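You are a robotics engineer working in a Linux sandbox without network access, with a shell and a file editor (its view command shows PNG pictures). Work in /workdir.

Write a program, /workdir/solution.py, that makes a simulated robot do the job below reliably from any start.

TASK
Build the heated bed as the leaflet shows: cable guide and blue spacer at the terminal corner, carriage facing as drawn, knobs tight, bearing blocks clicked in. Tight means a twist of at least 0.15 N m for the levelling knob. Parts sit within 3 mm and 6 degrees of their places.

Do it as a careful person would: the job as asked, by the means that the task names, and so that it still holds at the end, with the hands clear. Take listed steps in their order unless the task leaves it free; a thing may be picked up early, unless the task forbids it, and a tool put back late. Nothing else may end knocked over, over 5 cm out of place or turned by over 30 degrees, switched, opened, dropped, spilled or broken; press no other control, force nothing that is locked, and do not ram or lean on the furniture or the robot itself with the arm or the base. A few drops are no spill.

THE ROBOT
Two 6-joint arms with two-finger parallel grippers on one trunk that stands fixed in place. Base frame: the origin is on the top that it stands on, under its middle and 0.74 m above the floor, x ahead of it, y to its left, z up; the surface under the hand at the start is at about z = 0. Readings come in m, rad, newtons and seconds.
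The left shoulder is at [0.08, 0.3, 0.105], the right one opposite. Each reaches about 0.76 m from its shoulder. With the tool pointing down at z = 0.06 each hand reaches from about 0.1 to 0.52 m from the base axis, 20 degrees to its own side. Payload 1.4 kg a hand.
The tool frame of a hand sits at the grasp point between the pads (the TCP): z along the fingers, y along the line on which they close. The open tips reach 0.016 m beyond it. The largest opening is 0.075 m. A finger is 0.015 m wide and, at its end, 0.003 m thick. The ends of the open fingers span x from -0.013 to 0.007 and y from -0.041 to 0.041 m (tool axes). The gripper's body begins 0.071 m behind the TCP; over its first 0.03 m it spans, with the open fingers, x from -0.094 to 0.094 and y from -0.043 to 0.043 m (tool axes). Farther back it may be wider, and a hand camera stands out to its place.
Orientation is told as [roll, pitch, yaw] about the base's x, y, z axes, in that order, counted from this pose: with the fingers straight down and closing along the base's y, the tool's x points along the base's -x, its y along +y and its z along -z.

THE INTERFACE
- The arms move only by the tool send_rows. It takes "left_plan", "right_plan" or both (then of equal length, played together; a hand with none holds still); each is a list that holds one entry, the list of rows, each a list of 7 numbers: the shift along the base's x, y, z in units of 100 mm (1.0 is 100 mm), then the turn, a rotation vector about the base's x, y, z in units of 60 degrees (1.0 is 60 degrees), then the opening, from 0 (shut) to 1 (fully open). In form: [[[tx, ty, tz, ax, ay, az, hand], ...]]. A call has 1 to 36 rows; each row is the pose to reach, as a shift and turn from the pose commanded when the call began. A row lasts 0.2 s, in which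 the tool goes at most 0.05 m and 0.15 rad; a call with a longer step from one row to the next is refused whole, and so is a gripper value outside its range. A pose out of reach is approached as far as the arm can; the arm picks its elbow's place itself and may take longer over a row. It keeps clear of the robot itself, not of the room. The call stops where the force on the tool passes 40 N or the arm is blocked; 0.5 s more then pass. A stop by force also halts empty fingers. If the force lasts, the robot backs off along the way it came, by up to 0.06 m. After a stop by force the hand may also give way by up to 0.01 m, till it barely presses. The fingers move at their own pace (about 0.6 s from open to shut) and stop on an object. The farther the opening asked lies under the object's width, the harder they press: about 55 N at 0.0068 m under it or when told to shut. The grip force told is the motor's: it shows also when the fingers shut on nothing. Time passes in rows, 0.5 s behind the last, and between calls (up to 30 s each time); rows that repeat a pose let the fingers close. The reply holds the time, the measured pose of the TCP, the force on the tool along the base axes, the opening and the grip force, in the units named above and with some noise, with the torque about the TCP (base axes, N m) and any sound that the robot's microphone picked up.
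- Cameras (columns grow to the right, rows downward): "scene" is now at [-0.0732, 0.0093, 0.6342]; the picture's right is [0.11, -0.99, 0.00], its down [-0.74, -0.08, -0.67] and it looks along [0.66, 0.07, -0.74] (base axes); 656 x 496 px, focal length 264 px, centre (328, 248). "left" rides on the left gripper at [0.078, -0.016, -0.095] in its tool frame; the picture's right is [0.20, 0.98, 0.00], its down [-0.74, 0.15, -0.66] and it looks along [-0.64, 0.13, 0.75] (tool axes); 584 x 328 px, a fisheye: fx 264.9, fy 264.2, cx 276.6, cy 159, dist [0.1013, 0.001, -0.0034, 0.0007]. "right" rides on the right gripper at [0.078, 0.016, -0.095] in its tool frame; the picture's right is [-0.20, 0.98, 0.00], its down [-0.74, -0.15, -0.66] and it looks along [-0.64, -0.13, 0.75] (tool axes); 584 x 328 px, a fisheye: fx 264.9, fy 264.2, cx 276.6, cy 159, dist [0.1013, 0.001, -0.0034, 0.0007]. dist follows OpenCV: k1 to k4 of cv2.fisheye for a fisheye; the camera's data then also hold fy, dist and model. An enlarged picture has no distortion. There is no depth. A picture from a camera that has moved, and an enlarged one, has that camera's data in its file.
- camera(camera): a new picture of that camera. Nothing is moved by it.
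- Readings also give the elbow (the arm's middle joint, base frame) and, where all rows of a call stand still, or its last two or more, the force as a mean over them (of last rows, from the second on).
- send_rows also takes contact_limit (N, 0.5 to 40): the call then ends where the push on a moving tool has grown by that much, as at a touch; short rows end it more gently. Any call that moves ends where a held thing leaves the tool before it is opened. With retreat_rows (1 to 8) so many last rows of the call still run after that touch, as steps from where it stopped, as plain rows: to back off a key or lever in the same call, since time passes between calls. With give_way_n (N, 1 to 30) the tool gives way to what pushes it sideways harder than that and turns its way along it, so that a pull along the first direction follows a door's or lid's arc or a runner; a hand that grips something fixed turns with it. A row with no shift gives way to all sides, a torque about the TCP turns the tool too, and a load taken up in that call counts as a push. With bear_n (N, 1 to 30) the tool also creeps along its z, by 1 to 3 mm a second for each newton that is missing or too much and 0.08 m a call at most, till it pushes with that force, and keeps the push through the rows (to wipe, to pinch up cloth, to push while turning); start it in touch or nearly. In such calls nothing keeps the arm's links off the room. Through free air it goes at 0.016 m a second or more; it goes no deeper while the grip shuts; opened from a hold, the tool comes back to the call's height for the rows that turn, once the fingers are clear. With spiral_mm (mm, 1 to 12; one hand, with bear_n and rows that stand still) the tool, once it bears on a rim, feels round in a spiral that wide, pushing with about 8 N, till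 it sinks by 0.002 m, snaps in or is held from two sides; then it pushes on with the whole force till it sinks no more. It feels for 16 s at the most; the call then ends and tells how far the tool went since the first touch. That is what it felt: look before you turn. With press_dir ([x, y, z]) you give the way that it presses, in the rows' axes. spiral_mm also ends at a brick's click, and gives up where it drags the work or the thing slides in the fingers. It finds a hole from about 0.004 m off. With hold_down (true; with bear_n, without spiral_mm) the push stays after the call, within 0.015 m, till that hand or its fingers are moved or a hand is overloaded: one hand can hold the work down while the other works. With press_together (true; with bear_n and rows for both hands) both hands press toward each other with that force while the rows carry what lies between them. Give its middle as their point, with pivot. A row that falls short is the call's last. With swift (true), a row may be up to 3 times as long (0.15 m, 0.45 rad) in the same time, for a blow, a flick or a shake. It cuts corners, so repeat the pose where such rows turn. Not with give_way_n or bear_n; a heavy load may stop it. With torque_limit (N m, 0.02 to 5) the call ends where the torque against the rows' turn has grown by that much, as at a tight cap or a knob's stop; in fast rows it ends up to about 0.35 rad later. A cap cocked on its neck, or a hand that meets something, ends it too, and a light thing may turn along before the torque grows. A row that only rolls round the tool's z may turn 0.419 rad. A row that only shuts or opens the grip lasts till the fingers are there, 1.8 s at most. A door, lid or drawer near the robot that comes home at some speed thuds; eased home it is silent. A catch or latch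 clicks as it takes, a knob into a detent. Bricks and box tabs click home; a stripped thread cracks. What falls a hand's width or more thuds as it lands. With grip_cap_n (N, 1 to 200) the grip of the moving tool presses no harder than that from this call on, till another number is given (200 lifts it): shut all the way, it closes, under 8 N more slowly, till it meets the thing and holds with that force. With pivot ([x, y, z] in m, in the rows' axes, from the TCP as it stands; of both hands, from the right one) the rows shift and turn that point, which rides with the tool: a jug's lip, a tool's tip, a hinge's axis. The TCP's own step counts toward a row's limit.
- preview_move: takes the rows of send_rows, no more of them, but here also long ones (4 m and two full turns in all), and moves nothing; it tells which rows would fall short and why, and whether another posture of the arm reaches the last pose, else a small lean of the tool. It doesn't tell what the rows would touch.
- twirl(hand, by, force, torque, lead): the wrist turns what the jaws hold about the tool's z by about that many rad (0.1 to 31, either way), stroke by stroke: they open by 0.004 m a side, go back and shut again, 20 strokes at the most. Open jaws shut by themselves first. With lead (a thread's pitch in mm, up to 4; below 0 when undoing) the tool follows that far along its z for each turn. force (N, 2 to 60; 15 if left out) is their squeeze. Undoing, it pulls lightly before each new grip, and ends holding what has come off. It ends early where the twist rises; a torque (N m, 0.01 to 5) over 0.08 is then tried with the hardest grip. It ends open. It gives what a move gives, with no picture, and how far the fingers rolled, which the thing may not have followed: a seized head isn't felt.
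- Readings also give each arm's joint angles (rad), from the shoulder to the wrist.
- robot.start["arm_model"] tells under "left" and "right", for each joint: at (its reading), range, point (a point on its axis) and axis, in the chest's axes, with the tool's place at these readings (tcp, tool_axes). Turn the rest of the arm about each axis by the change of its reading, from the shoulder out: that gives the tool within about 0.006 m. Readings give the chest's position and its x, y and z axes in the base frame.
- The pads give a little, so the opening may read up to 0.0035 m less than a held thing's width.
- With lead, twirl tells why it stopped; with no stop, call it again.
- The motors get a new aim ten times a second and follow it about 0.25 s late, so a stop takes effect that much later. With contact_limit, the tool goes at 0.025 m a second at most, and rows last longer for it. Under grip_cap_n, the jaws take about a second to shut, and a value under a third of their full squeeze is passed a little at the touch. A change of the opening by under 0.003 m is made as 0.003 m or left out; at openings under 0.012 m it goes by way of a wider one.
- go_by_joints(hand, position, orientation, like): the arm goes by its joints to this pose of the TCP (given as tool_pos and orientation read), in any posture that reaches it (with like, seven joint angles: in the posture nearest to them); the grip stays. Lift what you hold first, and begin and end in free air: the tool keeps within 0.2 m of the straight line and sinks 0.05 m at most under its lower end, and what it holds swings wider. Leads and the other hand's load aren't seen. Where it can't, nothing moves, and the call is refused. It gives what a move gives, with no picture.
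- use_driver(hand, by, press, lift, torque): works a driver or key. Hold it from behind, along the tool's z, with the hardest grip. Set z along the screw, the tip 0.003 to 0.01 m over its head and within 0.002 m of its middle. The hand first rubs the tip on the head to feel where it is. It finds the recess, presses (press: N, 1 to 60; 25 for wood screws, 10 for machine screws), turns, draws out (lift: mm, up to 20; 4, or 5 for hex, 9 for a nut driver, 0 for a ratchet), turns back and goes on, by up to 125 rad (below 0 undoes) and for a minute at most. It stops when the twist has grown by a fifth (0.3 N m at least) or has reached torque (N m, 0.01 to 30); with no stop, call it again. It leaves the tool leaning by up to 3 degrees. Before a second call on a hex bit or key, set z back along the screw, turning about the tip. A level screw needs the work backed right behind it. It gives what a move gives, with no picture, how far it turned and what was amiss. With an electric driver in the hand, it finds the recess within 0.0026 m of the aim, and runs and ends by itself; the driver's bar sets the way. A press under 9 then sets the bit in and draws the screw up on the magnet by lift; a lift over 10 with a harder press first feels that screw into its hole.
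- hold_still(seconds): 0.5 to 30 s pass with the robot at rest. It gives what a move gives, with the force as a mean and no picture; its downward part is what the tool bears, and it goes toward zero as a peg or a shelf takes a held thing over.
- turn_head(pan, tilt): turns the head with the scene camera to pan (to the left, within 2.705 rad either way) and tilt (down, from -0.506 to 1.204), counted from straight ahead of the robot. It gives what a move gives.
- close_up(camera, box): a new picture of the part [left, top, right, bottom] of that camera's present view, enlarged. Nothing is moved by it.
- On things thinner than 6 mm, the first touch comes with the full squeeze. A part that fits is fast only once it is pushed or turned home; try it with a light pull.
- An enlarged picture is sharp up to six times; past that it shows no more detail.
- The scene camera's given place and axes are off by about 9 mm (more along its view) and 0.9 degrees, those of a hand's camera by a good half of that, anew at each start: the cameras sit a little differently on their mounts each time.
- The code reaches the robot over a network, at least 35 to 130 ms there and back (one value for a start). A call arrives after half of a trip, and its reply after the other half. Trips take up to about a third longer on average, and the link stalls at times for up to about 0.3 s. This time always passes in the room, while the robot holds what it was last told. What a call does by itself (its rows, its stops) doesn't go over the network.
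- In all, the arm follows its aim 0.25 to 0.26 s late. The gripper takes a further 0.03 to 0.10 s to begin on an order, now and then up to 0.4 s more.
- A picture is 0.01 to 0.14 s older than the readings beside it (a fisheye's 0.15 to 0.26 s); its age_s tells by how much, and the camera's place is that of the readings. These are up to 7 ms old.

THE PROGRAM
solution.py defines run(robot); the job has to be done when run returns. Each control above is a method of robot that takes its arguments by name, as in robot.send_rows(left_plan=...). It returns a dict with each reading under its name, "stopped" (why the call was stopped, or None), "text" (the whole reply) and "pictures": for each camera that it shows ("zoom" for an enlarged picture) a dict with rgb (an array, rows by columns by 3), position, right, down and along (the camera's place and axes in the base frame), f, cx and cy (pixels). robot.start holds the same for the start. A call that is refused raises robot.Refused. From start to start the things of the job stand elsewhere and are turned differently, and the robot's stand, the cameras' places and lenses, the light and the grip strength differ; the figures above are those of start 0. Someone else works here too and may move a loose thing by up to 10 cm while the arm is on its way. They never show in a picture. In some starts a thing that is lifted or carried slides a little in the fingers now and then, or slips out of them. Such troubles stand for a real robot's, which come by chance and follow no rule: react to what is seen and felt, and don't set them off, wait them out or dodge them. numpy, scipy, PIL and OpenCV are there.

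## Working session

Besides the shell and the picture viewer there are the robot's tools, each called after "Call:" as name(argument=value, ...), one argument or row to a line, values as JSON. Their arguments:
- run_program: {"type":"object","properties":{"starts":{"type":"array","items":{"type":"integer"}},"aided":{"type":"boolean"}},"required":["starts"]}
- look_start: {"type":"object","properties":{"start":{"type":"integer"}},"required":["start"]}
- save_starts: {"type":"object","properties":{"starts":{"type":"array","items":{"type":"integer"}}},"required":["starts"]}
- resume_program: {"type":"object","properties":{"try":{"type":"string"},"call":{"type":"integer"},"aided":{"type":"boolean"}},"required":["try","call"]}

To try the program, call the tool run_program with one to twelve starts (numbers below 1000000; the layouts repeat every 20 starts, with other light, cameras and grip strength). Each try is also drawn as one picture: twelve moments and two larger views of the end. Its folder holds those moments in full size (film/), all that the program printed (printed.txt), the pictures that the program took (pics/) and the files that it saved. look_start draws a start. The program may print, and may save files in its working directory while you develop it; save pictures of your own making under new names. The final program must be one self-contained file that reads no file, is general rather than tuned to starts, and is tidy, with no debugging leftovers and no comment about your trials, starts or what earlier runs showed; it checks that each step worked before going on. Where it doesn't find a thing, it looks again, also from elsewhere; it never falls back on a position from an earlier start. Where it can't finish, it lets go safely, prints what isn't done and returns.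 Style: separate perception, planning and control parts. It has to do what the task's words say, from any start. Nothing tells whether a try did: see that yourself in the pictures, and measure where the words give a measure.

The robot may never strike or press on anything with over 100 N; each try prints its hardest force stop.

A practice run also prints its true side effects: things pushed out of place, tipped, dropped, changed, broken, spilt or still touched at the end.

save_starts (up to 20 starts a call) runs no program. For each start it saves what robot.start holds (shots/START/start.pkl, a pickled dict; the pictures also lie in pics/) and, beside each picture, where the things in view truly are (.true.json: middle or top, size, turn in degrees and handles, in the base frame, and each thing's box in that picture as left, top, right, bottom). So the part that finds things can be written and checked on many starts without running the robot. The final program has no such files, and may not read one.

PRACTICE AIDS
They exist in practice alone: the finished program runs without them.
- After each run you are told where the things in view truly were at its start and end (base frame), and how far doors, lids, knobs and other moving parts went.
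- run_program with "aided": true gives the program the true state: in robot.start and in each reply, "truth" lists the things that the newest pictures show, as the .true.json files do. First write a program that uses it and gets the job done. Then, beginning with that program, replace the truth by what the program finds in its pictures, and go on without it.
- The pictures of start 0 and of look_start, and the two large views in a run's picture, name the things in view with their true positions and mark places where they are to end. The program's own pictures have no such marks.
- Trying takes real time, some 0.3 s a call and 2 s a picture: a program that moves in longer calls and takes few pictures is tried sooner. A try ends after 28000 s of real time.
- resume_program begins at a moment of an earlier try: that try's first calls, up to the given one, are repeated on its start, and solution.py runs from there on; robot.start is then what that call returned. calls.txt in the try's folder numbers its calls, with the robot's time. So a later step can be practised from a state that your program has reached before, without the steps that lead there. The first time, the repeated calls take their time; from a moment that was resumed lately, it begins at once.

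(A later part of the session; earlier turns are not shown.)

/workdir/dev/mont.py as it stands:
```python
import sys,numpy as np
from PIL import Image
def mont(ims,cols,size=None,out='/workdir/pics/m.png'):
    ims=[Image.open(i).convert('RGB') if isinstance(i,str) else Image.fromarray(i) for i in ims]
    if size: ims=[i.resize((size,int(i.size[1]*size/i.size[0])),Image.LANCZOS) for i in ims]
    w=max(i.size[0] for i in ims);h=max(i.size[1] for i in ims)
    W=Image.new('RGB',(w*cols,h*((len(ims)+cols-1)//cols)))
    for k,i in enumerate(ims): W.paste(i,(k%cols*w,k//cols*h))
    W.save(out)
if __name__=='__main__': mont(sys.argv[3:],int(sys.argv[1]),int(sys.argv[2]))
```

```bash
cd /workdir && sed -n '765,782p;836,850p;860,1030p' runs/039_start0/log.txt | sed -e 's/  */ /g' | cut -c1-200
```

```text
 .1003 t1105.1 r n1 lag[0.5 0.6 0.2 0.9 1. 1.3] at[326.9 101.2 58. ] y79.2 F[-6.3 -8.2 -1.5] w31.1/32 Tz0.06 
 .1004 t1105.9 r n1 lag[ 0.6 -0.4 0.3 0.2 0.1 1.3] at[326. 101. 58.8] y79.2 F[5.8 6.8 3.2] w31.1/33 Tz-0.03 
 .1005 t1106.8 r n1 lag[ 0.5 0.7 -0.1 0.8 0.9 1.3] at[326.1 101.1 58. ] y79.1 F[-5.9 -8.4 -2.6] w31.1/32 Tz0.01 
 .1006 t1107.5 r n1 lag[ 0.5 -0.6 0.6 -0.1 0.9 1.4] at[325.9 100.7 58.2] y79.1 F[-4.8 -5.5 -2.4] w31.1/32 Tz-0.02 
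 .1007 t1108.3 r n1 lag[0.4 0.8 0.5 0.1 0.9 1.4] at[326. 100.8 57.5] y79.1 F[-0.6 -1.5 2.5] w31.1/33 Tz0.06 
 .1008 t1109.1 r n1 lag[ 0.5 1.1 1.3 -0.7 0.9 1.3] at[325.9 100.8 57.4] y79.0 F[0.6 2.1 4.6] w31.1/33 Tz0.05 
 .1009 t1109.8 r n1 lag[ 0.4 1.3 1.9 -1.2 0.8 1.2] at[326.1 101.2 55.5] y78.9 F[2.2 4.2 5.4] w31.1/33 Tz0.05 
 .1010 t1110.6 r n1 lag[ 0.4 2.1 1.6 -1.1 0.7 1. ] at[325.9 100.9 55.1] y78.9 F[2.8 2.8 9.9] w31.1/32 Tz-0.01 
 .1011 t1111.6 r n1 lag[ 0.5 2.1 2.7 -2.1 0.6 0.9] at[326.3 101.5 54.7] y78.9 F[-5.7 -7.6 4.2] w31.1/33 Tz-0.04 
 .1012 t1112.5 r n1 lag[ 0.3 2.6 3.1 -2.5 0.5 0.7] at[325.5 100.8 54.4] y78.9 F[-3.3 -5.3 11.2] w31.1/32 Tz-0.06 
 .1013 t1113.2 r n1 lag[ 0.4 3.4 3.1 -2.6 0.4 0.6] at[325.5 100.7 54.4] y78.9 F[ 2.8 3.2 14.5] w31.1/33 Tz0.01 
 .1014 t1114.0 r n1 lag[ 0.3 4.2 2.8 -2.5 0.3 0.6] at[325.4 100.6 54. ] y78.9 F[-1.2 -2.5 14.4] w31.1/33 Tz-0.09 
 .1015 t1114.8 r n1 lag[ 0.4 4.8 2.8 -2.6 0.3 0.4] at[325.7 100.9 53.7] y78.9 F[-3.6 -5.8 14.8] w31.1/33 Tz-0.11 
 .1016 t1115.7 r n1 lag[ 0.4 5.4 3. -2.9 0.3 0.3] at[325.9 101.4 53.6] y78.9 F[-6. -8. 14.3] w31.1/33 Tz-0.09 
 .1017 t1116.4 r n1 lag[ 0.3 6.2 2.9 -2.8 0.1 -0. ] at[325.5 100.8 53.3] y78.9 F[-4. -6.1 16.9] w31.1/33 Tz-0.08 
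 .1018 t1117.2 r n1 lag[ 0.4 6.3 4. -3.9 0.2 -0.1] at[325.9 101.4 53.2] y78.9 F[-5.7 -8.5 18.2] w31.1/33 Tz-0.14 
 .1019 t1118.0 r n1 lag[ 0.3 6.8 4.4 -4.4 0.1 -0.2] at[325.3 100.8 53.1] y78.9 F[ 0. -1.7 24. ] w31.1/33 Tz-0.17 ['heard: snap']
 pressed True [ 0.36 -0.82 0.52 -0.25 0.15 0.13]
 .1058 t1156.6 r n1 lag[ 0.5 0.9 1.7 -1.9 1. 0.7] at[374.1 90. 57.7] y78.7 F[4.1 2.5 8.1] w30.9/33 Tz0.02 
 .1059 t1157.4 r n1 lag[ 0.5 1.5 1.9 -2.1 1.1 0.4] at[373.8 90. 57.5] y78.7 F[1.4 0.8 7.7] w30.9/33 Tz0.00 
 .1060 t1158.1 r n1 lag[ 0.5 1.9 2.3 -2.6 1. 0.2] at[374. 90.5 57. ] y78.7 F[-2.4 -4. 8.3] w30.9/33 Tz-0.03 
 .1061 t1159.0 r n1 lag[ 0.5 2.5 2.5 -2.9 1.1 -0.1] at[373.9 90.4 56.9] y78.7 F[ 2.9 2. 12.8] w30.9/33 Tz-0.09 
 .1062 t1159.8 r n1 lag[ 0.5 3.1 2.7 -3.2 1. -0.4] at[373.6 90.2 56.6] y78.8 F[-0.2 -1.8 12.7] w30.9/33 Tz-0.16 
 .1063 t1160.7 r n1 lag[ 0.7 3.7 2.9 -3.5 1.2 -0.7] at[373.5 90.2 56.5] y78.8 F[ 1.3 -0.2 14.6] w30.9/33 Tz-0.22 
 .1064 t1161.5 r n1 lag[ 0.6 4.3 2.9 -3.8 1.2 -1. ] at[373.2 89.9 56.2] y78.9 F[-1. -2.4 15. ] w30.9/33 Tz-0.19 
 .1065 t1162.2 r n1 lag[ 0.6 4.8 3.3 -4.4 1.1 -1.1] at[373.3 90.7 56.3] y78.9 F[-2.9 -4.8 16.6] w30.9/33 Tz-0.22 
 .1066 t1163.0 r n1 lag[ 0.7 5.5 3.2 -4.4 1.4 -1.2] at[372.7 90.1 55.8] y79.1 F[-5.1 -7. 17.7] w30.9/33 Tz-0.20 
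 .1067 t1164.0 r n1 lag[ 0.8 6.1 3.3 -4.7 1.4 -1.2] at[372.8 90.2 55.4] y79.1 F[-6.2 -9.7 17.3] w30.9/32 Tz-0.24 
 .1068 t1165.0 r n1 lag[ 0.8 6.5 4. -5.4 1.5 -1.2] at[373.4 90.9 55.8] y79.1 F[-2.8 -6.4 22.4] w30.9/33 Tz-0.22 
 .1069 t1165.7 r n1 lag[ 0.9 7.1 4. -5.6 1.8 -1.2] at[372.8 90.6 55.3] y79.2 F[-6. -8.5 22.5] w30.9/33 Tz-0.24 
 .1070 t1166.7 r n1 lag[ 0.9 7.7 4.2 -6. 2.1 -1.1] at[372.6 90.4 55. ] y79.2 F[-4.8 -8.2 24.6] w30.9/33 Tz-0.19 
 .1071 t1167.4 r n1 lag[ 0.9 7.8 4.3 -6.2 2.1 -1.1] at[372.4 90.1 50.5] y79.2 F[ -8.1 -11.2 24.7] w30.9/33 Tz-0.25 ['heard: snap']
 pressed True [ 1.45 -0.02 4.67 -0.13 -0.14 -0.1 ]
leg bearing block 3 right 0 42.00 [574.6 -199.2 0.0 | 75.0 0.0] [335.1 31.3 25.0 | 77.5 0.0] -0.07 -0.68
 .1079 t1177.3 r n11 lag[ 0.3 -4.7 7.1 -5.2 0.4 1.6] at[ 568.3 -208.6 67.4] y75.0 F[10.4 -0.8 -0.4] w46.1/0 Tz0.06 
 .1080 t1178.3 r n2 lag[ 0. -0.8 3.6 -1.7 -0.1 1.5] at[ 578.6 -209. 93.9] y74.9 F[-12. 0.3 -3.6] w46.1/0 Tz0.02 
 parts d277 [('be', '[565.1 -208.2 0.0 | 75.0 0.0]')]
 fit bearing block ['d278'] [565.1 -208.2 0.0 | 75.0 0.0] -> [569.2 -201.2 -3.0 | 78.2 0.3] 0.94 152 [0.1 0.05 0.06]
 fit bearing block ['d279'] [565.1 -208.2 0.0 | 105.0 0.0] -> [569.2 -201.2 -3.0 | 78.2 0.3] 0.94 152 [0.1 0.05 0.06]
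 fit bearing block ['d280'] [565.1 -208.2 0.0 | 135.0 0.0] -> [566.4 -209.1 -0.6 | 126.2 0.2] 0.18 26 [0.42 0.7 0.5 ]
 fit bearing block ['d281'] [565.1 -208.2 0.0 | 165.0 0.0] -> [561.5 -214.2 0.3 | 168.5 0.4] 0.33 46 [0.07 0.86 0.54]
 fit bearing block ['d282'] [565.1 -208.2 0.0 | -165.0 0.0] -> [567.6 -205.5 -4.1 | -172.4 0.3] 0.22 30 [0.2 0.41 0.27]
 fit bearing block ['d283'] [565.1 -208.2 0.0 | -135.0 0.0] -> [569.2 -201.2 -3.0 | -101.8 0.3] 0.94 152 [0.1 0.05 0.06]
 .1087 t1182.4 r n3 lag[-0.1 -0.3 3. -1.1 -0.2 0.6] at[ 565.5 -211.9 41.9] y78.1 F[5.5 0. 2.7] w46.1/0 Tz-0.05 
 .1088 t1183.3 r n1 lag[-0.1 -1.6 1.4 -1.7 -0. 1.1] at[ 562.1 -211.8 26.6] y78.6 F[-7.6 0.9 -1.5] w46.1/0 Tz0.00 
 .1089 t1184.2 r n1 lag[ 0.3 -0.8 2.5 -2.3 0.6 1.5] at[ 570.7 -211.7 29.2] y78.2 F[-12.2 0.9 -1.7] w46.1/0 Tz-0.01 
 .1090 t1185.0 r n1 lag[ 0.3 -1.8 2. -1.4 -0.2 1.5] at[ 568.8 -211.7 26.3] y78.2 F[ 9.3 -0.7 0.5] w46.1/0 Tz0.03 
 .1091 t1185.7 r n1 lag[ 0.3 -0.6 2.2 -1.8 -0. 1.5] at[ 566.2 -211.3 27.9] y78.2 F[-2.5 -0.6 -0.3] w46.1/0 Tz-0.04 
 .1092 t1186.5 r n1 lag[ 0.3 -0.2 2. -1.6 0.8 1.5] at[ 567.7 -211.5 26. ] y78.2 F[-4.2 -1. 0.5] w46.1/0 Tz0.07 
 .1093 t1187.3 r n1 lag[ 0.3 -0.2 1.6 -1.1 0.8 1.5] at[ 566.7 -211.5 25.7] y78.1 F[-1.5 -0.2 -0.1] w46.1/0 Tz0.01 
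 .1094 t1188.3 r n1 lag[ 0.3 -0.4 1.8 -1.8 0.6 1.4] at[ 568.5 -211.5 23.7] y78.1 F[ 6.3 -0.3 0.9] w46.1/0 Tz0.05 
 .1095 t1189.0 r n1 lag[ 0.3 -2.4 2.8 -1.4 0.1 1.1] at[ 567.2 -211. 23.6] y78.5 F[-0.8 0.5 -1.6] w46.1/0 Tz-0.04 
 fit bearing block ['d284'] [569.2 -201.2 -3.0 | 78.2 0.0] -> [569.9 -201.7 -2.4 | 78.7 0.3] 0.53 165 [0.09 0.04 0.03]
TROUBLE fill the bearing block has moved
CHECKPOINT trouble 1097 calls 1097 time 1189.00 real 1175
 .1098 t1190.0 r n1 lag[ 0.2 -1.4 2.1 -1.5 0.4 1.3] at[ 566.8 -211.1 23.5] y78.8 F[0.1 0.2 0. ] w46.1/0 Tz-0.04 
 .1099 t1191.0 r n1 lag[ 0.2 -1.5 2.3 -1.6 0.4 1.2] at[ 567.5 -211. 23.8] y78.8 F[-0.5 -0.6 -0.4] w51.9/0 Tz-0.04 
 .1100 t1192.1 r n3 lag[ 0.1 -1.6 4. -2.7 0.3 1.1] at[ 566.5 -210.6 74.9] y78.8 F[-7.2 0.3 -0.9] w51.9/0 Tz0.01 
 parts d285 [('kn', '[371.7 -11.3 4.0 | 0.0 0.0]'), ('kn', '[420.7 144.8 4.0 | 0.0 0.0]'), ('be', '[543.6 -233.1 -0.0 | 165.0 0.0]'), ('or', '[402.3 -75.0 0.0 | 0.0 0.0]')]
leg bearing block 3 right 0 15.00 [543.6 -233.1 -0.0 | 165.0 0.0] [335.1 31.3 25.0 | 77.5 0.0] 0.47 0.02
 .1104 t1199.0 r n17 lag[-0. -0.2 0.4 -0.6 0.8 0.9] at[ 538.3 -236.6 59.9] y-14.9 F[-7.7 -1.2 -2.1] w46.1/0 Tz-0.03 
 .1105 t1200.0 r n2 lag[ 0.3 -0.4 0.5 0.2 0. 1.5] at[ 545.9 -231.6 61.5] y-14.9 F[1.8 0.2 1. ] w46.1/0 Tz0.01 
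 parts d286 [('be', '[572.8 -199.8 -0.0 | 75.0 0.0]')]
TROUBLE fill the bearing block is not where it was
CHECKPOINT trouble 1107 calls 1107 time 1200.00 real 1186
 .1108 t1201.0 r n1 lag[ 0.3 -1.4 0.8 -0.4 0.3 1. ] at[ 546.4 -231. 61.4] y-14.8 F[-0.7 -0.5 -2. ] w46.1/0 Tz0.01 
 .1109 t1202.0 r n1 lag[ 0.3 -1.4 1. -0.5 0.3 1. ] at[ 547. -230.9 61.7] y-14.8 F[ 0.4 0.5 -0.6] w51.9/0 Tz0.01 
TROUBLE in recovery a pose is out of the arm's reach
leg bearing block 3 right 0 42.00 [572.8 -199.8 -0.0 | 75.0 0.0] [335.1 31.3 25.0 | 77.5 0.0] -0.07 -0.68
 .1110 t1208.1 r n15 lag[ 0.5 -1.2 1.8 -1.7 0.4 1.4] at[ 566.5 -211.2 80. ] y74.7 F[-2.7 0.7 -1. ] w46.1/0 Tz0.04 
 .1111 t1209.1 r n2 lag[ 0.1 -0.3 0.7 -0.3 0. 1. ] at[ 573.8 -210.9 83.2] y75.1 F[-6.6 0.3 -2.1] w46.1/0 Tz-0.03 
 parts d287 [('be', '[571.3 -200.2 -0.0 | 75.0 0.0]')]
 fit bearing block ['d288'] [571.3 -200.2 -0.0 | 75.0 0.0] -> [570.3 -201.5 0.4 | 77.6 0.7] 0.97 270 [0.07 0.02 0.05]
 fit bearing block ['d289'] [571.3 -200.2 -0.0 | 105.0 0.0] -> [570.3 -201.5 0.4 | 77.6 0.7] 0.97 270 [0.07 0.02 0.05]
 fit bearing block ['d290'] [571.3 -200.2 -0.0 | 135.0 0.0] -> [574.0 -196.9 -5.4 | 129.1 0.4] 0.29 70 [0.12 0.18 0.14]
 fit bearing block ['d291'] [571.3 -200.2 -0.0 | 165.0 0.0] -> [574.0 -201.4 4.2 | 168.6 0.2] 0.27 75 [0.1 0.46 0.36]
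 fit bearing block ['d292'] [571.3 -200.2 -0.0 | -165.0 0.0] -> [573.8 -192.2 -6.9 | -163.0 0.4] 0.29 73 [0.11 0.15 0.13]
 fit bearing block ['d293'] [571.3 -200.2 -0.0 | -135.0 0.0] -> [570.3 -201.5 0.4 | -102.4 0.7] 0.97 271 [0.07 0.02 0.05]
 .1115 t1212.9 r n2 lag[-0.1 -0.4 2.6 -1.5 -0.4 0.8] at[ 566.6 -212.4 47.2] y77.7 F[ 5.5 -0.2 2.3] w46.1/0 Tz-0.03 
 .1116 t1213.7 r n1 lag[-0.1 -1.8 1.4 -1.6 -0.1 1.5] at[ 566.2 -212.3 36.3] y77.7 F[-9.1 1.3 -2.1] w46.1/0 Tz0.00 
 .1117 t1214.4 r n1 lag[ 0.4 -0.9 0.7 -0.8 -0.1 1.4] at[ 568.2 -212.1 28.7] y77.6 F[10.1 -0.3 0.5] w46.1/0 Tz0.02 
 fit bearing block ['d294'] [570.3 -201.5 0.4 | 77.6 0.0] -> [570.4 -200.8 -0.7 | 78.8 0.4] 0.69 214 [0.09 0.02 0.05]
 .1120 t1216.3 r n1 lag[ 0.4 -1.2 1.1 -1.1 -0. 1.6] at[ 568.8 -212. 28.5] y77.6 F[ 0.3 -0.4 -0.4] w30.9/33 Tz-0.02 {'grip_cap_n': 40} 
 .1121 t1217.1 r n1 lag[ 0.3 -1. 2. -0.9 -0.1 1.3] at[ 570.3 -211.3 45.7] y77.6 F[-2.4 0.2 0.3] w30.9/32 Tz0.02 
CHECKPOINT held bearing block 3 calls 1121 time 1217.10 real 1201
 .1122 t1220.4 r n11 lag[ 0.7 0. 0.8 -1.3 1.5 2. ] at[330.3 16.4 81.2] y76.7 F[4.4 2.7 0.9] w30.9/33 Tz0.04 
 .1123 t1221.4 r n2 lag[ 0.6 0.5 1. -1.8 1.1 1.9] at[330.1 15.2 68.5] y76.5 F[-0.5 -0.3 2.4] w30.9/32 Tz0.02 
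 fit bearing block ['d295'] [332.4 25.6 38.6 | 77.7 0.8] -> [332.7 27.3 36.9 | 80.3 8.9] 0.86 185 [0.12 0.03 0.02]
 in tool [11.3 0.0 29.2 | 178.4 138.2] -> [11.0 0.1 31.6 | 174.1 130.0] [ 1.79 0.08 -1.67 0.75 8.19 2.53]
 fit heated bed ['d296'] [342.9 66.4 0.0 | -102.5 0.0] -> [344.6 66.6 0.8 | -102.6 0.2] 0.93 379 [0.07 0.05 0.08]
 fit heated bed ['d297', 'd298'] [344.6 66.6 0.8 | -102.6 0.2] -> [344.6 66.6 0.7 | -102.5 0.1] 0.93 452 [0.05 0.04 0.04]
 .1127 t1223.1 r n3 lag[ 0.2 -1. 0.7 -1.5 0.4 1.6] at[328.6 10.3 60.5] y73.9 F[ 2.2 2. -0.1] w30.9/32 Tz-0.02 
 fit bearing block ['d299'] [333.4 26.9 31.5 | 77.6 0.6] -> [333.1 26.1 31.7 | 77.0 0.8] 0.95 195 [0.12 0.03 0.01]
 in tool [11.0 0.1 31.6 | 174.1 130.0] -> [11.5 0.2 30.8 | 175.1 129.4] [-0.86 0.13 0.17 -0.25 0.59 -0.65]
 fit heated bed ['d300'] [344.6 66.6 0.0 | -102.5 0.0] -> [344.7 67.5 0.9 | -102.4 0.2] 0.93 347 [0.09 0.08 0.11]
 fit heated bed ['d301', 'd302'] [344.7 67.5 0.9 | -102.4 0.2] -> [344.7 67.4 0.9 | -102.5 0.2] 0.89 396 [0.06 0.05 0.06]
 .1131 t1224.4 r n1 lag[ 0.6 0.8 -0.4 -1.6 0.3 0.9] at[329.6 13.8 60.8] y74.6 F[-3.9 -2.4 -0.1] w30.9/33 Tz-0.04 
 .1132 t1225.3 r n1 lag[ 0.4 0.6 -0.2 -0.6 1. 1.5] at[331.9 15.5 61.5] y74.5 F[-5.3 -4.3 -1. ] w30.9/33 Tz0.05 
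 .1133 t1226.0 r n1 lag[ 0.4 0.6 -0.2 -1.5 0.9 1.2] at[332.7 16.1 62. ] y74.2 F[-2.7 -2.9 -0.8] w30.9/33 Tz0.09 
 centred True [-0.29 0.06 -7.82]
 .1134 t1226.9 r n1 lag[ 0.5 0.4 0.9 -0.4 1. 0.9] at[333.8 16.7 58.9] y74.4 F[-1.3 -2.7 0.8] w30.9/32 Tz0.08 
 .1135 t1227.7 r n1 lag[0.6 0.5 0.4 0. 0.9 1.6] at[333.8 16.7 59.1] y74.4 F[-1.5 -1.2 1.2] w30.9/32 Tz0.06 
 .1136 t1228.5 r n1 lag[0.6 0.5 0.4 0.3 1. 1.6] at[333.8 16.8 59.1] y74.4 F[-1.7 -1.9 1.3] w30.9/33 Tz0.06 
 .1137 t1229.2 r n1 lag[0.6 0.6 0.4 0.5 0.8 1.7] at[333.9 17.1 59.3] y74.4 F[-1.9 -1.8 0. ] w30.9/33 Tz0.01 
 .1138 t1230.0 r n1 lag[0.6 0.6 0.3 0.9 0.1 1.8] at[333.1 17.3 58.8] y74.6 F[-0.2 -1.9 1.1] w30.9/32 Tz0.01 
 .1139 t1230.8 r n1 lag[0.7 0.6 0.3 1.2 1.2 1.7] at[333. 17.3 58.5] y74.6 F[-0.2 0. 1.5] w30.9/33 Tz0.03 
 .1140 t1231.6 r n1 lag[0.6 0.7 0.2 1.5 1.2 1.6] at[332.8 17.2 58.4] y74.5 F[ 0.4 -1.7 0.3] w30.9/33 Tz0.07 
 .1141 t1232.3 r n1 lag[0.6 0.8 0.3 1.6 1.2 0.8] at[332.9 17.7 58.7] y74.6 F[-0.4 -2.1 0.9] w30.9/33 Tz0.04 
 .1142 t1233.1 r n1 lag[-0.2 0.6 0.5 1.7 1.2 1. ] at[333.4 17.8 58.3] y74.7 F[-3.3 -0.2 0.5] w30.9/33 Tz-0.07 
 .1143 t1233.9 r n1 lag[-0.1 0.9 0.7 1.7 1.4 1.2] at[333.5 17.8 55.4] y74.7 F[0.5 1.6 3.9] w30.9/33 Tz0.02 
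 .1144 t1234.7 r n1 lag[-0.1 1.4 1.4 0.8 1.6 1.4] at[333.7 18. 55.2] y74.7 F[-0.7 -0.6 7.2] w30.9/32 Tz0.12 
 .1145 t1235.4 r n1 lag[0.2 1.9 1.5 0.8 2.5 1.6] at[334.1 17.2 54.2] y74.8 F[-4.3 -2.1 6.1] w30.9/33 Tz0.09 
 .1146 t1236.2 r n1 lag[0.5 2.5 1.8 0.5 3.1 1.8] at[334.1 17.2 54.2] y74.8 F[-1.4 -3.6 10.8] w30.9/33 Tz0.20 
 .1147 t1237.0 r n1 lag[0.5 3.1 2. 0.2 3.8 2. ] at[334. 17.1 54.2] y74.8 F[-4.4 -6.1 13.6] w30.9/33 Tz0.36 
 .1148 t1237.8 r n1 lag[ 0.7 3.8 2.2 -0. 4.4 2.2] at[333.9 17. 54.1] y74.8 F[-3.7 -7.3 14.8] w30.9/32 Tz0.33 
 .1149 t1238.6 r n1 lag[ 0.9 4.5 2.3 -0.2 5. 2.3] at[333.8 17. 54.1] y74.7 F[-4.2 -9.6 16.2] w30.9/32 Tz0.45 
 .1150 t1239.3 r n1 lag[ 1.1 5.2 2.4 -0.2 5.5 2.2] at[333.5 17.2 54. ] y74.7 F[ -4.7 -10.4 19.9] w30.9/33 Tz0.48 
 .1151 t1240.1 r n1 lag[ 1.4 5.5 2.4 -0.2 6.2 2.2] at[333.5 17.1 51. ] y74.6 F[ -5.7 -12.8 20.1] w30.9/32 Tz0.39 
 .1152 t1240.9 r n1 lag[ 1.5 5.9 2.8 -0.7 6.6 1.7] at[333.3 17.2 49.5] y74.2 F[ -6.2 -15.4 22.3] w30.9/33 Tz0.54 
 .1153 t1241.7 r n1 lag[ 1.7 6.6 3.1 -1.3 6.9 1.4] at[333.3 17.4 49.3] y74.2 F[ -6.5 -15.8 24.4] w30.9/33 Tz0.50 
 .1154 t1242.4 r n1 lag[ 1.8 7.2 3.1 -1.2 7.2 0.9] at[333.4 17.5 48.5] y74.2 F[ -7.8 -18.1 26. ] w31.1/33 Tz0.47 
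 .1155 t1243.3 r n1 lag[0. 0. 0. 0. 0. 0.] at[333.1 19.4 54.8] y74.7 F[-0.8 -1.7 0.7] w31.1/33 Tz0.00 stopped in row 1 (right hand): the force on the tool passed its limit at 42 N (the reading 
 pressed False [-0.62 -3.15 -0.61 -1.89 0.07 -0.33]
 .1156 t1244.1 r n1 lag[-0.2 -0.2 0.5 -0.4 -0.7 0.6] at[334.4 18.3 54.8] y73.9 F[ 1.7 -1.8 3.8] w31.1/33 Tz0.13 
TROUBLE fill the bearing block 3 does not click in
CHECKPOINT trouble 1156 calls 1156 time 1244.10 real 1239
 .1157 t1244.8 r n1 lag[-0.1 -0.3 0.9 -1.1 -0. 1.1] at[334.4 18.6 55. ] y73.7 F[ 2.2 -1.2 4.1] w31.1/33 Tz0.30 
 .1158 t1245.8 r n2 lag[-0.8 -1.3 -1. 0.4 -1.1 0.6] at[331.4 16.3 81.9] y73.4 F[-2.1 -2.4 -3. ] w31.1/32 Tz0.04 
 .1159 t1246.6 r n1 lag[-0.7 -1.4 -0.6 -0.1 -1.6 0.6] at[333.4 18.3 87.2] y73.4 F[-0.9 -0.2 -2.3] w31.1/33 Tz0.04 
 .1160 t1250.8 r n13 lag[ 0. -0.5 0.9 -1.8 0.1 -0.3] at[ 466.2 -196.2 49. ] y-4.1 F[1.2 0.1 2.1] w31.1/34 Tz0.07 
 .1161 t1251.8 r n2 lag[-0.5 -0.7 1.3 -2.5 -0.9 -0.8] at[ 467.1 -197.8 37.2] y-4.3 F[0. 0.6 1.5] w31.1/33 Tz-0.03 
 fit bearing block ['d303'] [483.9 -199.0 7.9 | -1.1 0.9] -> [483.5 -198.4 8.5 | -1.6 2.0] 0.96 200 [0.11 0.02 0.01]
 in tool [11.5 0.2 30.8 | 175.1 129.4] -> [11.3 0.8 30.1 | 175.9 129.8] [-0.41 0.58 0.6 1.64 -0.51 -0.47]
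 .1164 t1252.8 r n1 lag[ 0.2 -0.6 1.1 -1.8 -0.1 -0.7] at[ 470.3 -199.5 31.5] y-4.1 F[-0.6 -0.1 3.1] w31.1/34 Tz-0.04 
 .1165 t1253.6 r n1 lag[-0.2 -0.5 1.4 -2.3 -0.9 -0.9] at[ 470.1 -199.9 28.1] y-3.6 F[-0.6 0.6 1.5] w31.1/33 Tz-0.07 
 .1166 t1254.3 r n1 lag[-0.2 -0.3 1.3 -1.4 -0.8 -0.7] at[ 472. -198.2 27.7] y-2.8 F[0. 0.3 3.5] w31.1/33 Tz-0.02 
 .1167 t1255.1 r n1 lag[-0.2 -0.3 1.5 -0.3 -0.9 -0.7] at[ 472.2 -198. 27.8] y-2.8 F[0. 0.2 3.8] w31.1/33 Tz-0.03 
 .1168 t1255.9 r n1 lag[-0.2 -0.3 1.5 0.3 -1.1 -0.6] at[ 471.8 -198.2 27.4] y-2.7 F[-0.5 0.5 3.6] w31.1/33 Tz-0.02 
 .1169 t1256.7 r n1 lag[-0.2 -0.3 1.6 0.8 -1.2 0.5] at[ 471.9 -198.3 27.4] y-2.9 F[1. 1.8 3.5] w31.1/33 Tz0.00 
 .1170 t1257.4 r n1 lag[-0.2 -0.3 1.7 1.2 -1.3 -0.2] at[ 471.9 -198.3 27.3] y-2.9 F[-0.4 0.5 4. ] w31.1/33 Tz-0.02 
 .1171 t1258.2 r n1 lag[-0.1 -1.5 1.7 1.6 -1.2 -0.3] at[ 471.8 -198.6 27.3] y-2.9 F[0. 1.3 0.8] w31.1/34 Tz-0.08 
 .1172 t1259.0 r n1 lag[ 0.4 -1.4 1.7 2.1 -1.1 -0.2] at[ 471.5 -198.4 27.6] y-2.7 F[ 2.7 -0.2 0.5] w31.1/34 Tz-0.04 
 .1173 t1259.8 r n1 lag[ 0.2 -0.2 1.7 2.4 0.3 -0.3] at[ 471.6 -199. 27.5] y-3.0 F[ 1.4 -0.1 4.2] w31.1/33 Tz0.06 
 .1174 t1260.7 r n2 lag[-0. -0.8 0.5 -1. 0.1 -0. ] at[ 471.9 -198.5 28.2] y-3.2 F[3.2 0.1 0.2] w31.1/33 Tz0.09 
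 .1175 t1262.0 r n1 lag[ 0.1 -0.8 0.5 -1. 0.3 -0. ] at[ 471.8 -198.5 27.8] y-3.2 F[0. 0.3 0.5] w38.1/0 Tz0.04 
 .1176 t1263.0 r n2 lag[-0.1 -1.9 -0.8 0.6 0.1 0. ] at[ 471.6 -198.6 54.8] y-3.3 F[-0.8 -0.5 -3.6] w38.1/0 Tz0.04 
 .1177 t1263.8 r n1 lag[-0.1 -2. -0.7 0.5 -0.1 -0.1] at[ 472.2 -198.6 57.4] y-3.3 F[ 0.1 0.1 -2.6] w38.1/0 Tz-0.03 
 parts d304 [('be', '[487.5 -199.5 -0.0 | 0.0 0.0]')]
leg bearing block 3 right 0 15.00 [487.5 -199.5 -0.0 | 0.0 0.0] [336.9 32.3 25.0 | 77.5 0.0] 0.82 0.02
 .1180 t1268.9 r n5 lag[-0.4 -0.3 -0.1 -0.5 -0.7 -0.2] at[ 481.6 -199.9 80.5] y-0.2 F[-0.2 1.4 0.4] w46.1/0 Tz-0.03 
 .1181 t1269.9 r n2 lag[-0.3 -1.8 1.1 -1.6 -0.8 -0.2] at[ 484. -199.2 67.8] y-0.2 F[6.9 2.1 2.1] w46.1/0 Tz-0.02 
 parts d305 [('be', '[483.0 -200.4 0.0 | 0.0 0.0]')]
 fit bearing block ['d306'] [483.0 -200.4 0.0 | 0.0 0.0] -> [482.6 -200.6 0.1 | -2.1 0.3] 0.92 252 [0.05 0.04 0.06]
 fit bearing block ['d307'] [483.0 -200.4 0.0 | 30.0 0.0] -> [482.6 -200.6 0.1 | -2.1 0.3] 0.92 252 [0.05 0.04 0.06]
 fit bearing block ['d308'] [483.0 -200.4 0.0 | 60.0 0.0] -> [485.7 -202.7 -6.2 | 52.2 0.2] 0.13 38 [0.11 0.15 0.22]
 fit bearing block ['d309'] [483.0 -200.4 0.0 | 90.0 0.0] -> [484.3 -200.7 -2.7 | 112.6 0.1] 0.19 55 [0.1 0.14 0.25]
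 fit bearing block ['d310'] [483.0 -200.4 0.0 | 120.0 0.0] -> [485.9 -201.1 -4.8 | 115.2 0.4] 0.19 55 [0.08 0.11 0.2 ]
 fit bearing block ['d311'] [483.0 -200.4 0.0 | 150.0 0.0] -> [482.6 -200.6 0.1 | 177.9 0.3] 0.92 251 [0.05 0.04 0.06]
 .1184 t1274.5 r n1 lag[-0.3 -2. 0.5 -0.9 0. 0.3] at[ 479.5 -201.2 45.3] y-2.7 F[9.5 2.6 0.8] w46.1/0 Tz0.03 
 .1185 t1275.3 r n1 lag[-0.3 -0.6 1.5 -1.2 -0.5 -0.2] at[ 481.9 -199.8 38.9] y-2.4 F[1.3 1.1 2.1] w46.1/0 Tz-0.06 
 .1186 t1276.2 r n1 lag[-0.2 -1.5 1. -1.2 -0.5 -0.3] at[ 479.7 -200.6 32.1] y-2.4 F[-5. -0.1 -0.8] w46.1/0 Tz-0.01 
 .1187 t1277.0 r n1 lag[ 0.2 -0.4 1.2 -1.2 -0.6 -0.2] at[ 480. -200.8 30.2] y-2.2 F[ 0.7 -0.2 1.7] w46.1/0 Tz-0.03 
 .1188 t1277.8 r n1 lag[ 0.1 -1.8 1.7 -1.6 -0.6 0.2] at[ 480.4 -198.9 30.3] y-2.5 F[2.2 0.3 0.4] w46.1/0 Tz0.04 
 .1189 t1278.6 r n1 lag[-0.4 -1.8 1.4 -1.3 -0.6 -0.4] at[ 478.3 -199.5 28.2] y-2.5 F[3.4 1.8 1.2] w46.1/0 Tz-0.08 
 .1190 t1279.4 r n1 lag[-0.4 -1.9 1.5 -1.6 -0.6 -0.7] at[ 478.9 -199.2 28.1] y-2.4 F[1.9 1.7 1.2] w46.1/0 Tz-0.05 
 .1191 t1280.2 r n1 lag[-0.3 -1.8 1.1 -1.1 -0.5 -0.4] at[ 478. -200.7 26.3] y-2.1 F[3.5 1.8 1. ] w46.1/0 Tz-0.02 
 .1192 t1280.9 r n1 lag[-0.3 -1.9 0.1 -0.3 0. 0.4] at[ 479.5 -201.7 28.6] y-2.6 F[-4. -1.1 -2.4] w46.1/0 Tz0.06 
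 fit bearing block ['d312'] [482.6 -200.6 0.1 | -2.1 0.0] -> [483.7 -199.5 0.9 | -1.6 0.2] 0.99 309 [0.06 0.05 0.05]
 .1195 t1282.3 r n1 lag[-0.2 -1.8 0.7 -0.6 0.1 0.4] at[ 481.1 -201.5 31.5] y-2.6 F[1.6 1.2 0.2] w31.1/37 Tz0.00 {'grip_cap_n': 40} 
 .1196 t1283.1 r n1 lag[-0.2 -2.3 -0.1 -0.1 0.1 0. ] at[ 480.5 -201.9 44.2] y-2.6 F[-3.3 -1.3 -2.3] w31.1/37 Tz0.04 
 .1197 t1283.8 r n1 lag[-0.2 -2.7 0.1 -0.2 0.1 0.1] at[ 480.9 -201.8 46.2] y-2.6 F[ 0.7 -0.6 -3.3] w31.1/37 Tz0.01 
CHECKPOINT held bearing block 3 calls 1197 time 1283.80 real 1272
 .1198 t1287.1 r n12 lag[-0.4 -0.8 0.3 -0.5 -1.6 -0.7] at[335.6 32.5 92.4] y76.3 F[4.9 7.4 2.5] w31.1/37 Tz-0.02 
 .1199 t1288.1 r n2 lag[-0.7 -0. 0.6 -0.7 -1.6 -0.4] at[336.9 31.2 75.3] y76.4 F[-1. -0.1 1.2] w31.1/36 Tz-0.05 
 fit bearing block ['d313'] [338.3 33.6 44.2 | 77.4 1.1] -> [337.6 33.9 43.7 | 77.2 1.1] 0.97 228 [0.06 0.02 0.06]
 in tool [5.7 0.1 30.2 | 179.0 164.4] -> [5.7 0.8 30.7 | 179.2 165.2] [ 0.13 0.73 -0.51 0.56 -0.92 -0.2 ]
 fit heated bed ['d314'] [344.7 67.4 0.0 | -102.5 0.0] -> [341.8 65.9 -0.3 | -102.9 0.0] 0.99 355 [0.05 0.05 0.09]
 fit heated bed ['d315', 'd316'] [341.8 65.9 -0.3 | -102.9 0.0] -> [341.8 65.9 -0.3 | -102.9 0.1] 0.97 507 [0.03 0.03 0.05]
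 .1203 t1289.5 r n2 lag[-0.4 -0.1 0.4 -0.6 -1.7 0. ] at[329.7 31.6 64.7] y76.3 F[4.1 2.6 2. ] w31.1/37 Tz0.02 
 fit bearing block ['d317'] [329.5 33.4 32.8 | 77.1 0.2] -> [329.6 33.4 32.8 | 77.1 0.2] 0.97 252 [0.05 0.02 0.05]
 in tool [5.7 0.8 30.7 | 179.2 165.2] -> [5.8 0.7 30.6 | 179.2 165.3] [-0.03 -0.06 0.04 -0.05 -0.03 0.01]
 fit heated bed ['d318'] [341.8 65.9 0.0 | -102.9 0.0] -> [340.3 65.9 -0.9 | -102.6 0.1] 0.98 363 [0.04 0.05 0.09]
 fit heated bed ['d319', 'd320'] [340.3 65.9 -0.9 | -102.6 0.1] -> [340.2 65.9 -0.9 | -102.6 0.1] 0.95 478 [0.03 0.03 0.06]
 .1207 t1290.8 r n1 lag[-0.6 -1.6 0.6 -0.5 -1.4 -0.5] at[329.6 32. 63.8] y76.6 F[6.3 6.9 2.9] w31.1/37 Tz-0.01 
 .1208 t1291.6 r n1 lag[-0.9 -1.6 0.5 0.6 0.5 -0.7] at[330.3 31.3 63.6] y76.6 F[0.9 2.1 0.7] w31.1/36 Tz-0.03 
 .1209 t1292.3 r n1 lag[-0.9 -0.4 -0.1 0.3 -0.4 -0.6] at[331.6 29.4 63.8] y76.7 F[0.6 2.7 2.3] w31.1/37 Tz-0.05 
 .1210 t1293.1 r n1 lag[-1. -0.5 0.8 0.2 -0.6 -0.7] at[331.5 29.3 63.4] y76.7 F[-1.7 -0.1 2. ] w31.1/37 Tz-0.01 
 .1211 t1293.8 r n1 lag[-0.8 -1.6 0.5 -0.5 -0.5 -0.6] at[333.5 28.3 62.9] y76.4 F[ 0.8 1.6 -0.3] w31.1/37 Tz-0.04 
 .1212 t1294.6 r n1 lag[-0. -0.2 -0.6 0.8 -1.1 -0.6] at[332.4 29. 62. ] y76.7 F[3.2 1. 2.1] w31.1/37 Tz-0.03 
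 centred False [-0.42 -0.41 -6.71]
 .1213 t1295.4 r n1 lag[-0.4 -0.2 0.5 -0.5 -1.3 -0.3] at[332.9 29.4 60. ] y77.0 F[3.3 5. 2.2] w31.1/37 Tz-0.01 
 .1214 t1296.3 r n1 lag[-0.5 -0.2 0.7 -0.2 -1.7 0.4] at[332.9 29.7 58.5] y76.4 F[-2.4 -3. 1.9] w31.1/37 Tz0.01 
 .1215 t1297.0 r n1 lag[-0.7 0.4 1. -0.5 -2.2 0.1] at[332.8 29.6 58.5] y76.3 F[3.7 3.5 7.1] w31.1/36 Tz0.03 
 .1216 t1297.9 r n1 lag[-0.7 0.8 1.5 -1.1 -2.4 -0.1] at[333.3 30.2 58.4] y76.3 F[2.7 2.8 8.2] w31.1/36 Tz0.05 
 .1217 t1298.7 r n1 lag[-0.6 1.4 1.7 -1.3 -2.3 -0.4] at[332.9 29.2 57.8] y76.2 F[ 2.5 2.3 10.9] w31.1/37 Tz0.02 
 .1218 t1299.4 r n1 lag[-0.6 2.1 1.9 -1.6 -2.3 -0.7] at[332.7 29.1 57.6] y76.2 F[ 2.7 3. 14.6] w31.1/37 Tz-0.03 
 .1219 t1300.2 r n1 lag[-0.6 2.7 2.2 -2. -2.1 -0.6] at[332.9 29.3 57.5] y76.6 F[ 1.2 2.9 14.7] w31.1/37 Tz-0.02 
 .1220 t1301.0 r n1 lag[-0.6 3.5 2.2 -2.1 -2. -0.6] at[332.8 29.2 57.4] y76.6 F[ 2.2 2.1 16. ] w31.1/37 Tz0.03 
 .1221 t1301.8 r n1 lag[-0.5 4.1 2.3 -2.4 -1.9 -0.6] at[332.9 29.4 57.1] y76.6 F[-3.9 -4.5 14.7] w31.1/37 Tz0.04 
 .1222 t1302.5 r n1 lag[-0.5 4.5 2.9 -3.1 -1.8 -0.6] at[333.2 29.7 57. ] y76.6 F[-4.8 -6.2 16.3] w31.1/36 Tz0.01 
 .1223 t1303.3 r n1 lag[-0.5 5. 3.5 -3.7 -1.6 -0.6] at[333.1 29.6 56.9] y76.6 F[-1.5 -1.7 20.7] w31.1/37 Tz0.04 
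 .1224 t1304.1 r n1 lag[-0.4 5.4 3.9 -4.1 -1.4 -0.4] at[332.7 29. 55.9] y76.6 F[-0.7 -0.7 23.6] w31.1/37 Tz0.01 ['heard: snap']
 pressed True [-0.53 -0.47 -0.67 -0.3 0.07 -0.03]
 .1225 t1305.2 r n3 lag[ 0.1 -0.5 -0.1 0.1 -0. 0.3] at[333.2 29.6 57.8] y76.6 F[3.9 2.7 1.2] w31.1/36 Tz0.06 
```

```bash
cd /workdir && ls -la --time-style=full-iso runs/028_start0/ runs/028_start21 runs/028_start42 | grep -E "printed|ck_start|film.png|028" ; python3 dev/mont.py 3 420 runs/039_start0/d284* runs/039_start0/d285* runs/039_start0/d294* runs/039_start0/d295* runs/039_start0/d299* runs/039_start0/d303*
```

```text
runs/028_start0/:
-rw-r--r--  1 agent agent 1221228 1970-01-01 00:00:00.000000000 +0000 film.png
-rw-r--r--  1 agent agent       0 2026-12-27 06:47:33.022416483 +0000 printed.txt
runs/028_start21:
-rw-r--r--  1 agent agent 1309842 1970-01-01 00:00:00.000000000 +0000 film.png
-rw-r--r--  1 agent agent       0 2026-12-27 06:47:32.482186030 +0000 printed.txt
runs/028_start42:
-rw-r--r--  1 agent agent 1289961 1970-01-01 00:00:00.000000000 +0000 film.png
-rw-r--r--  1 agent agent       0 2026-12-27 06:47:32.634186024 +0000 printed.txt
```

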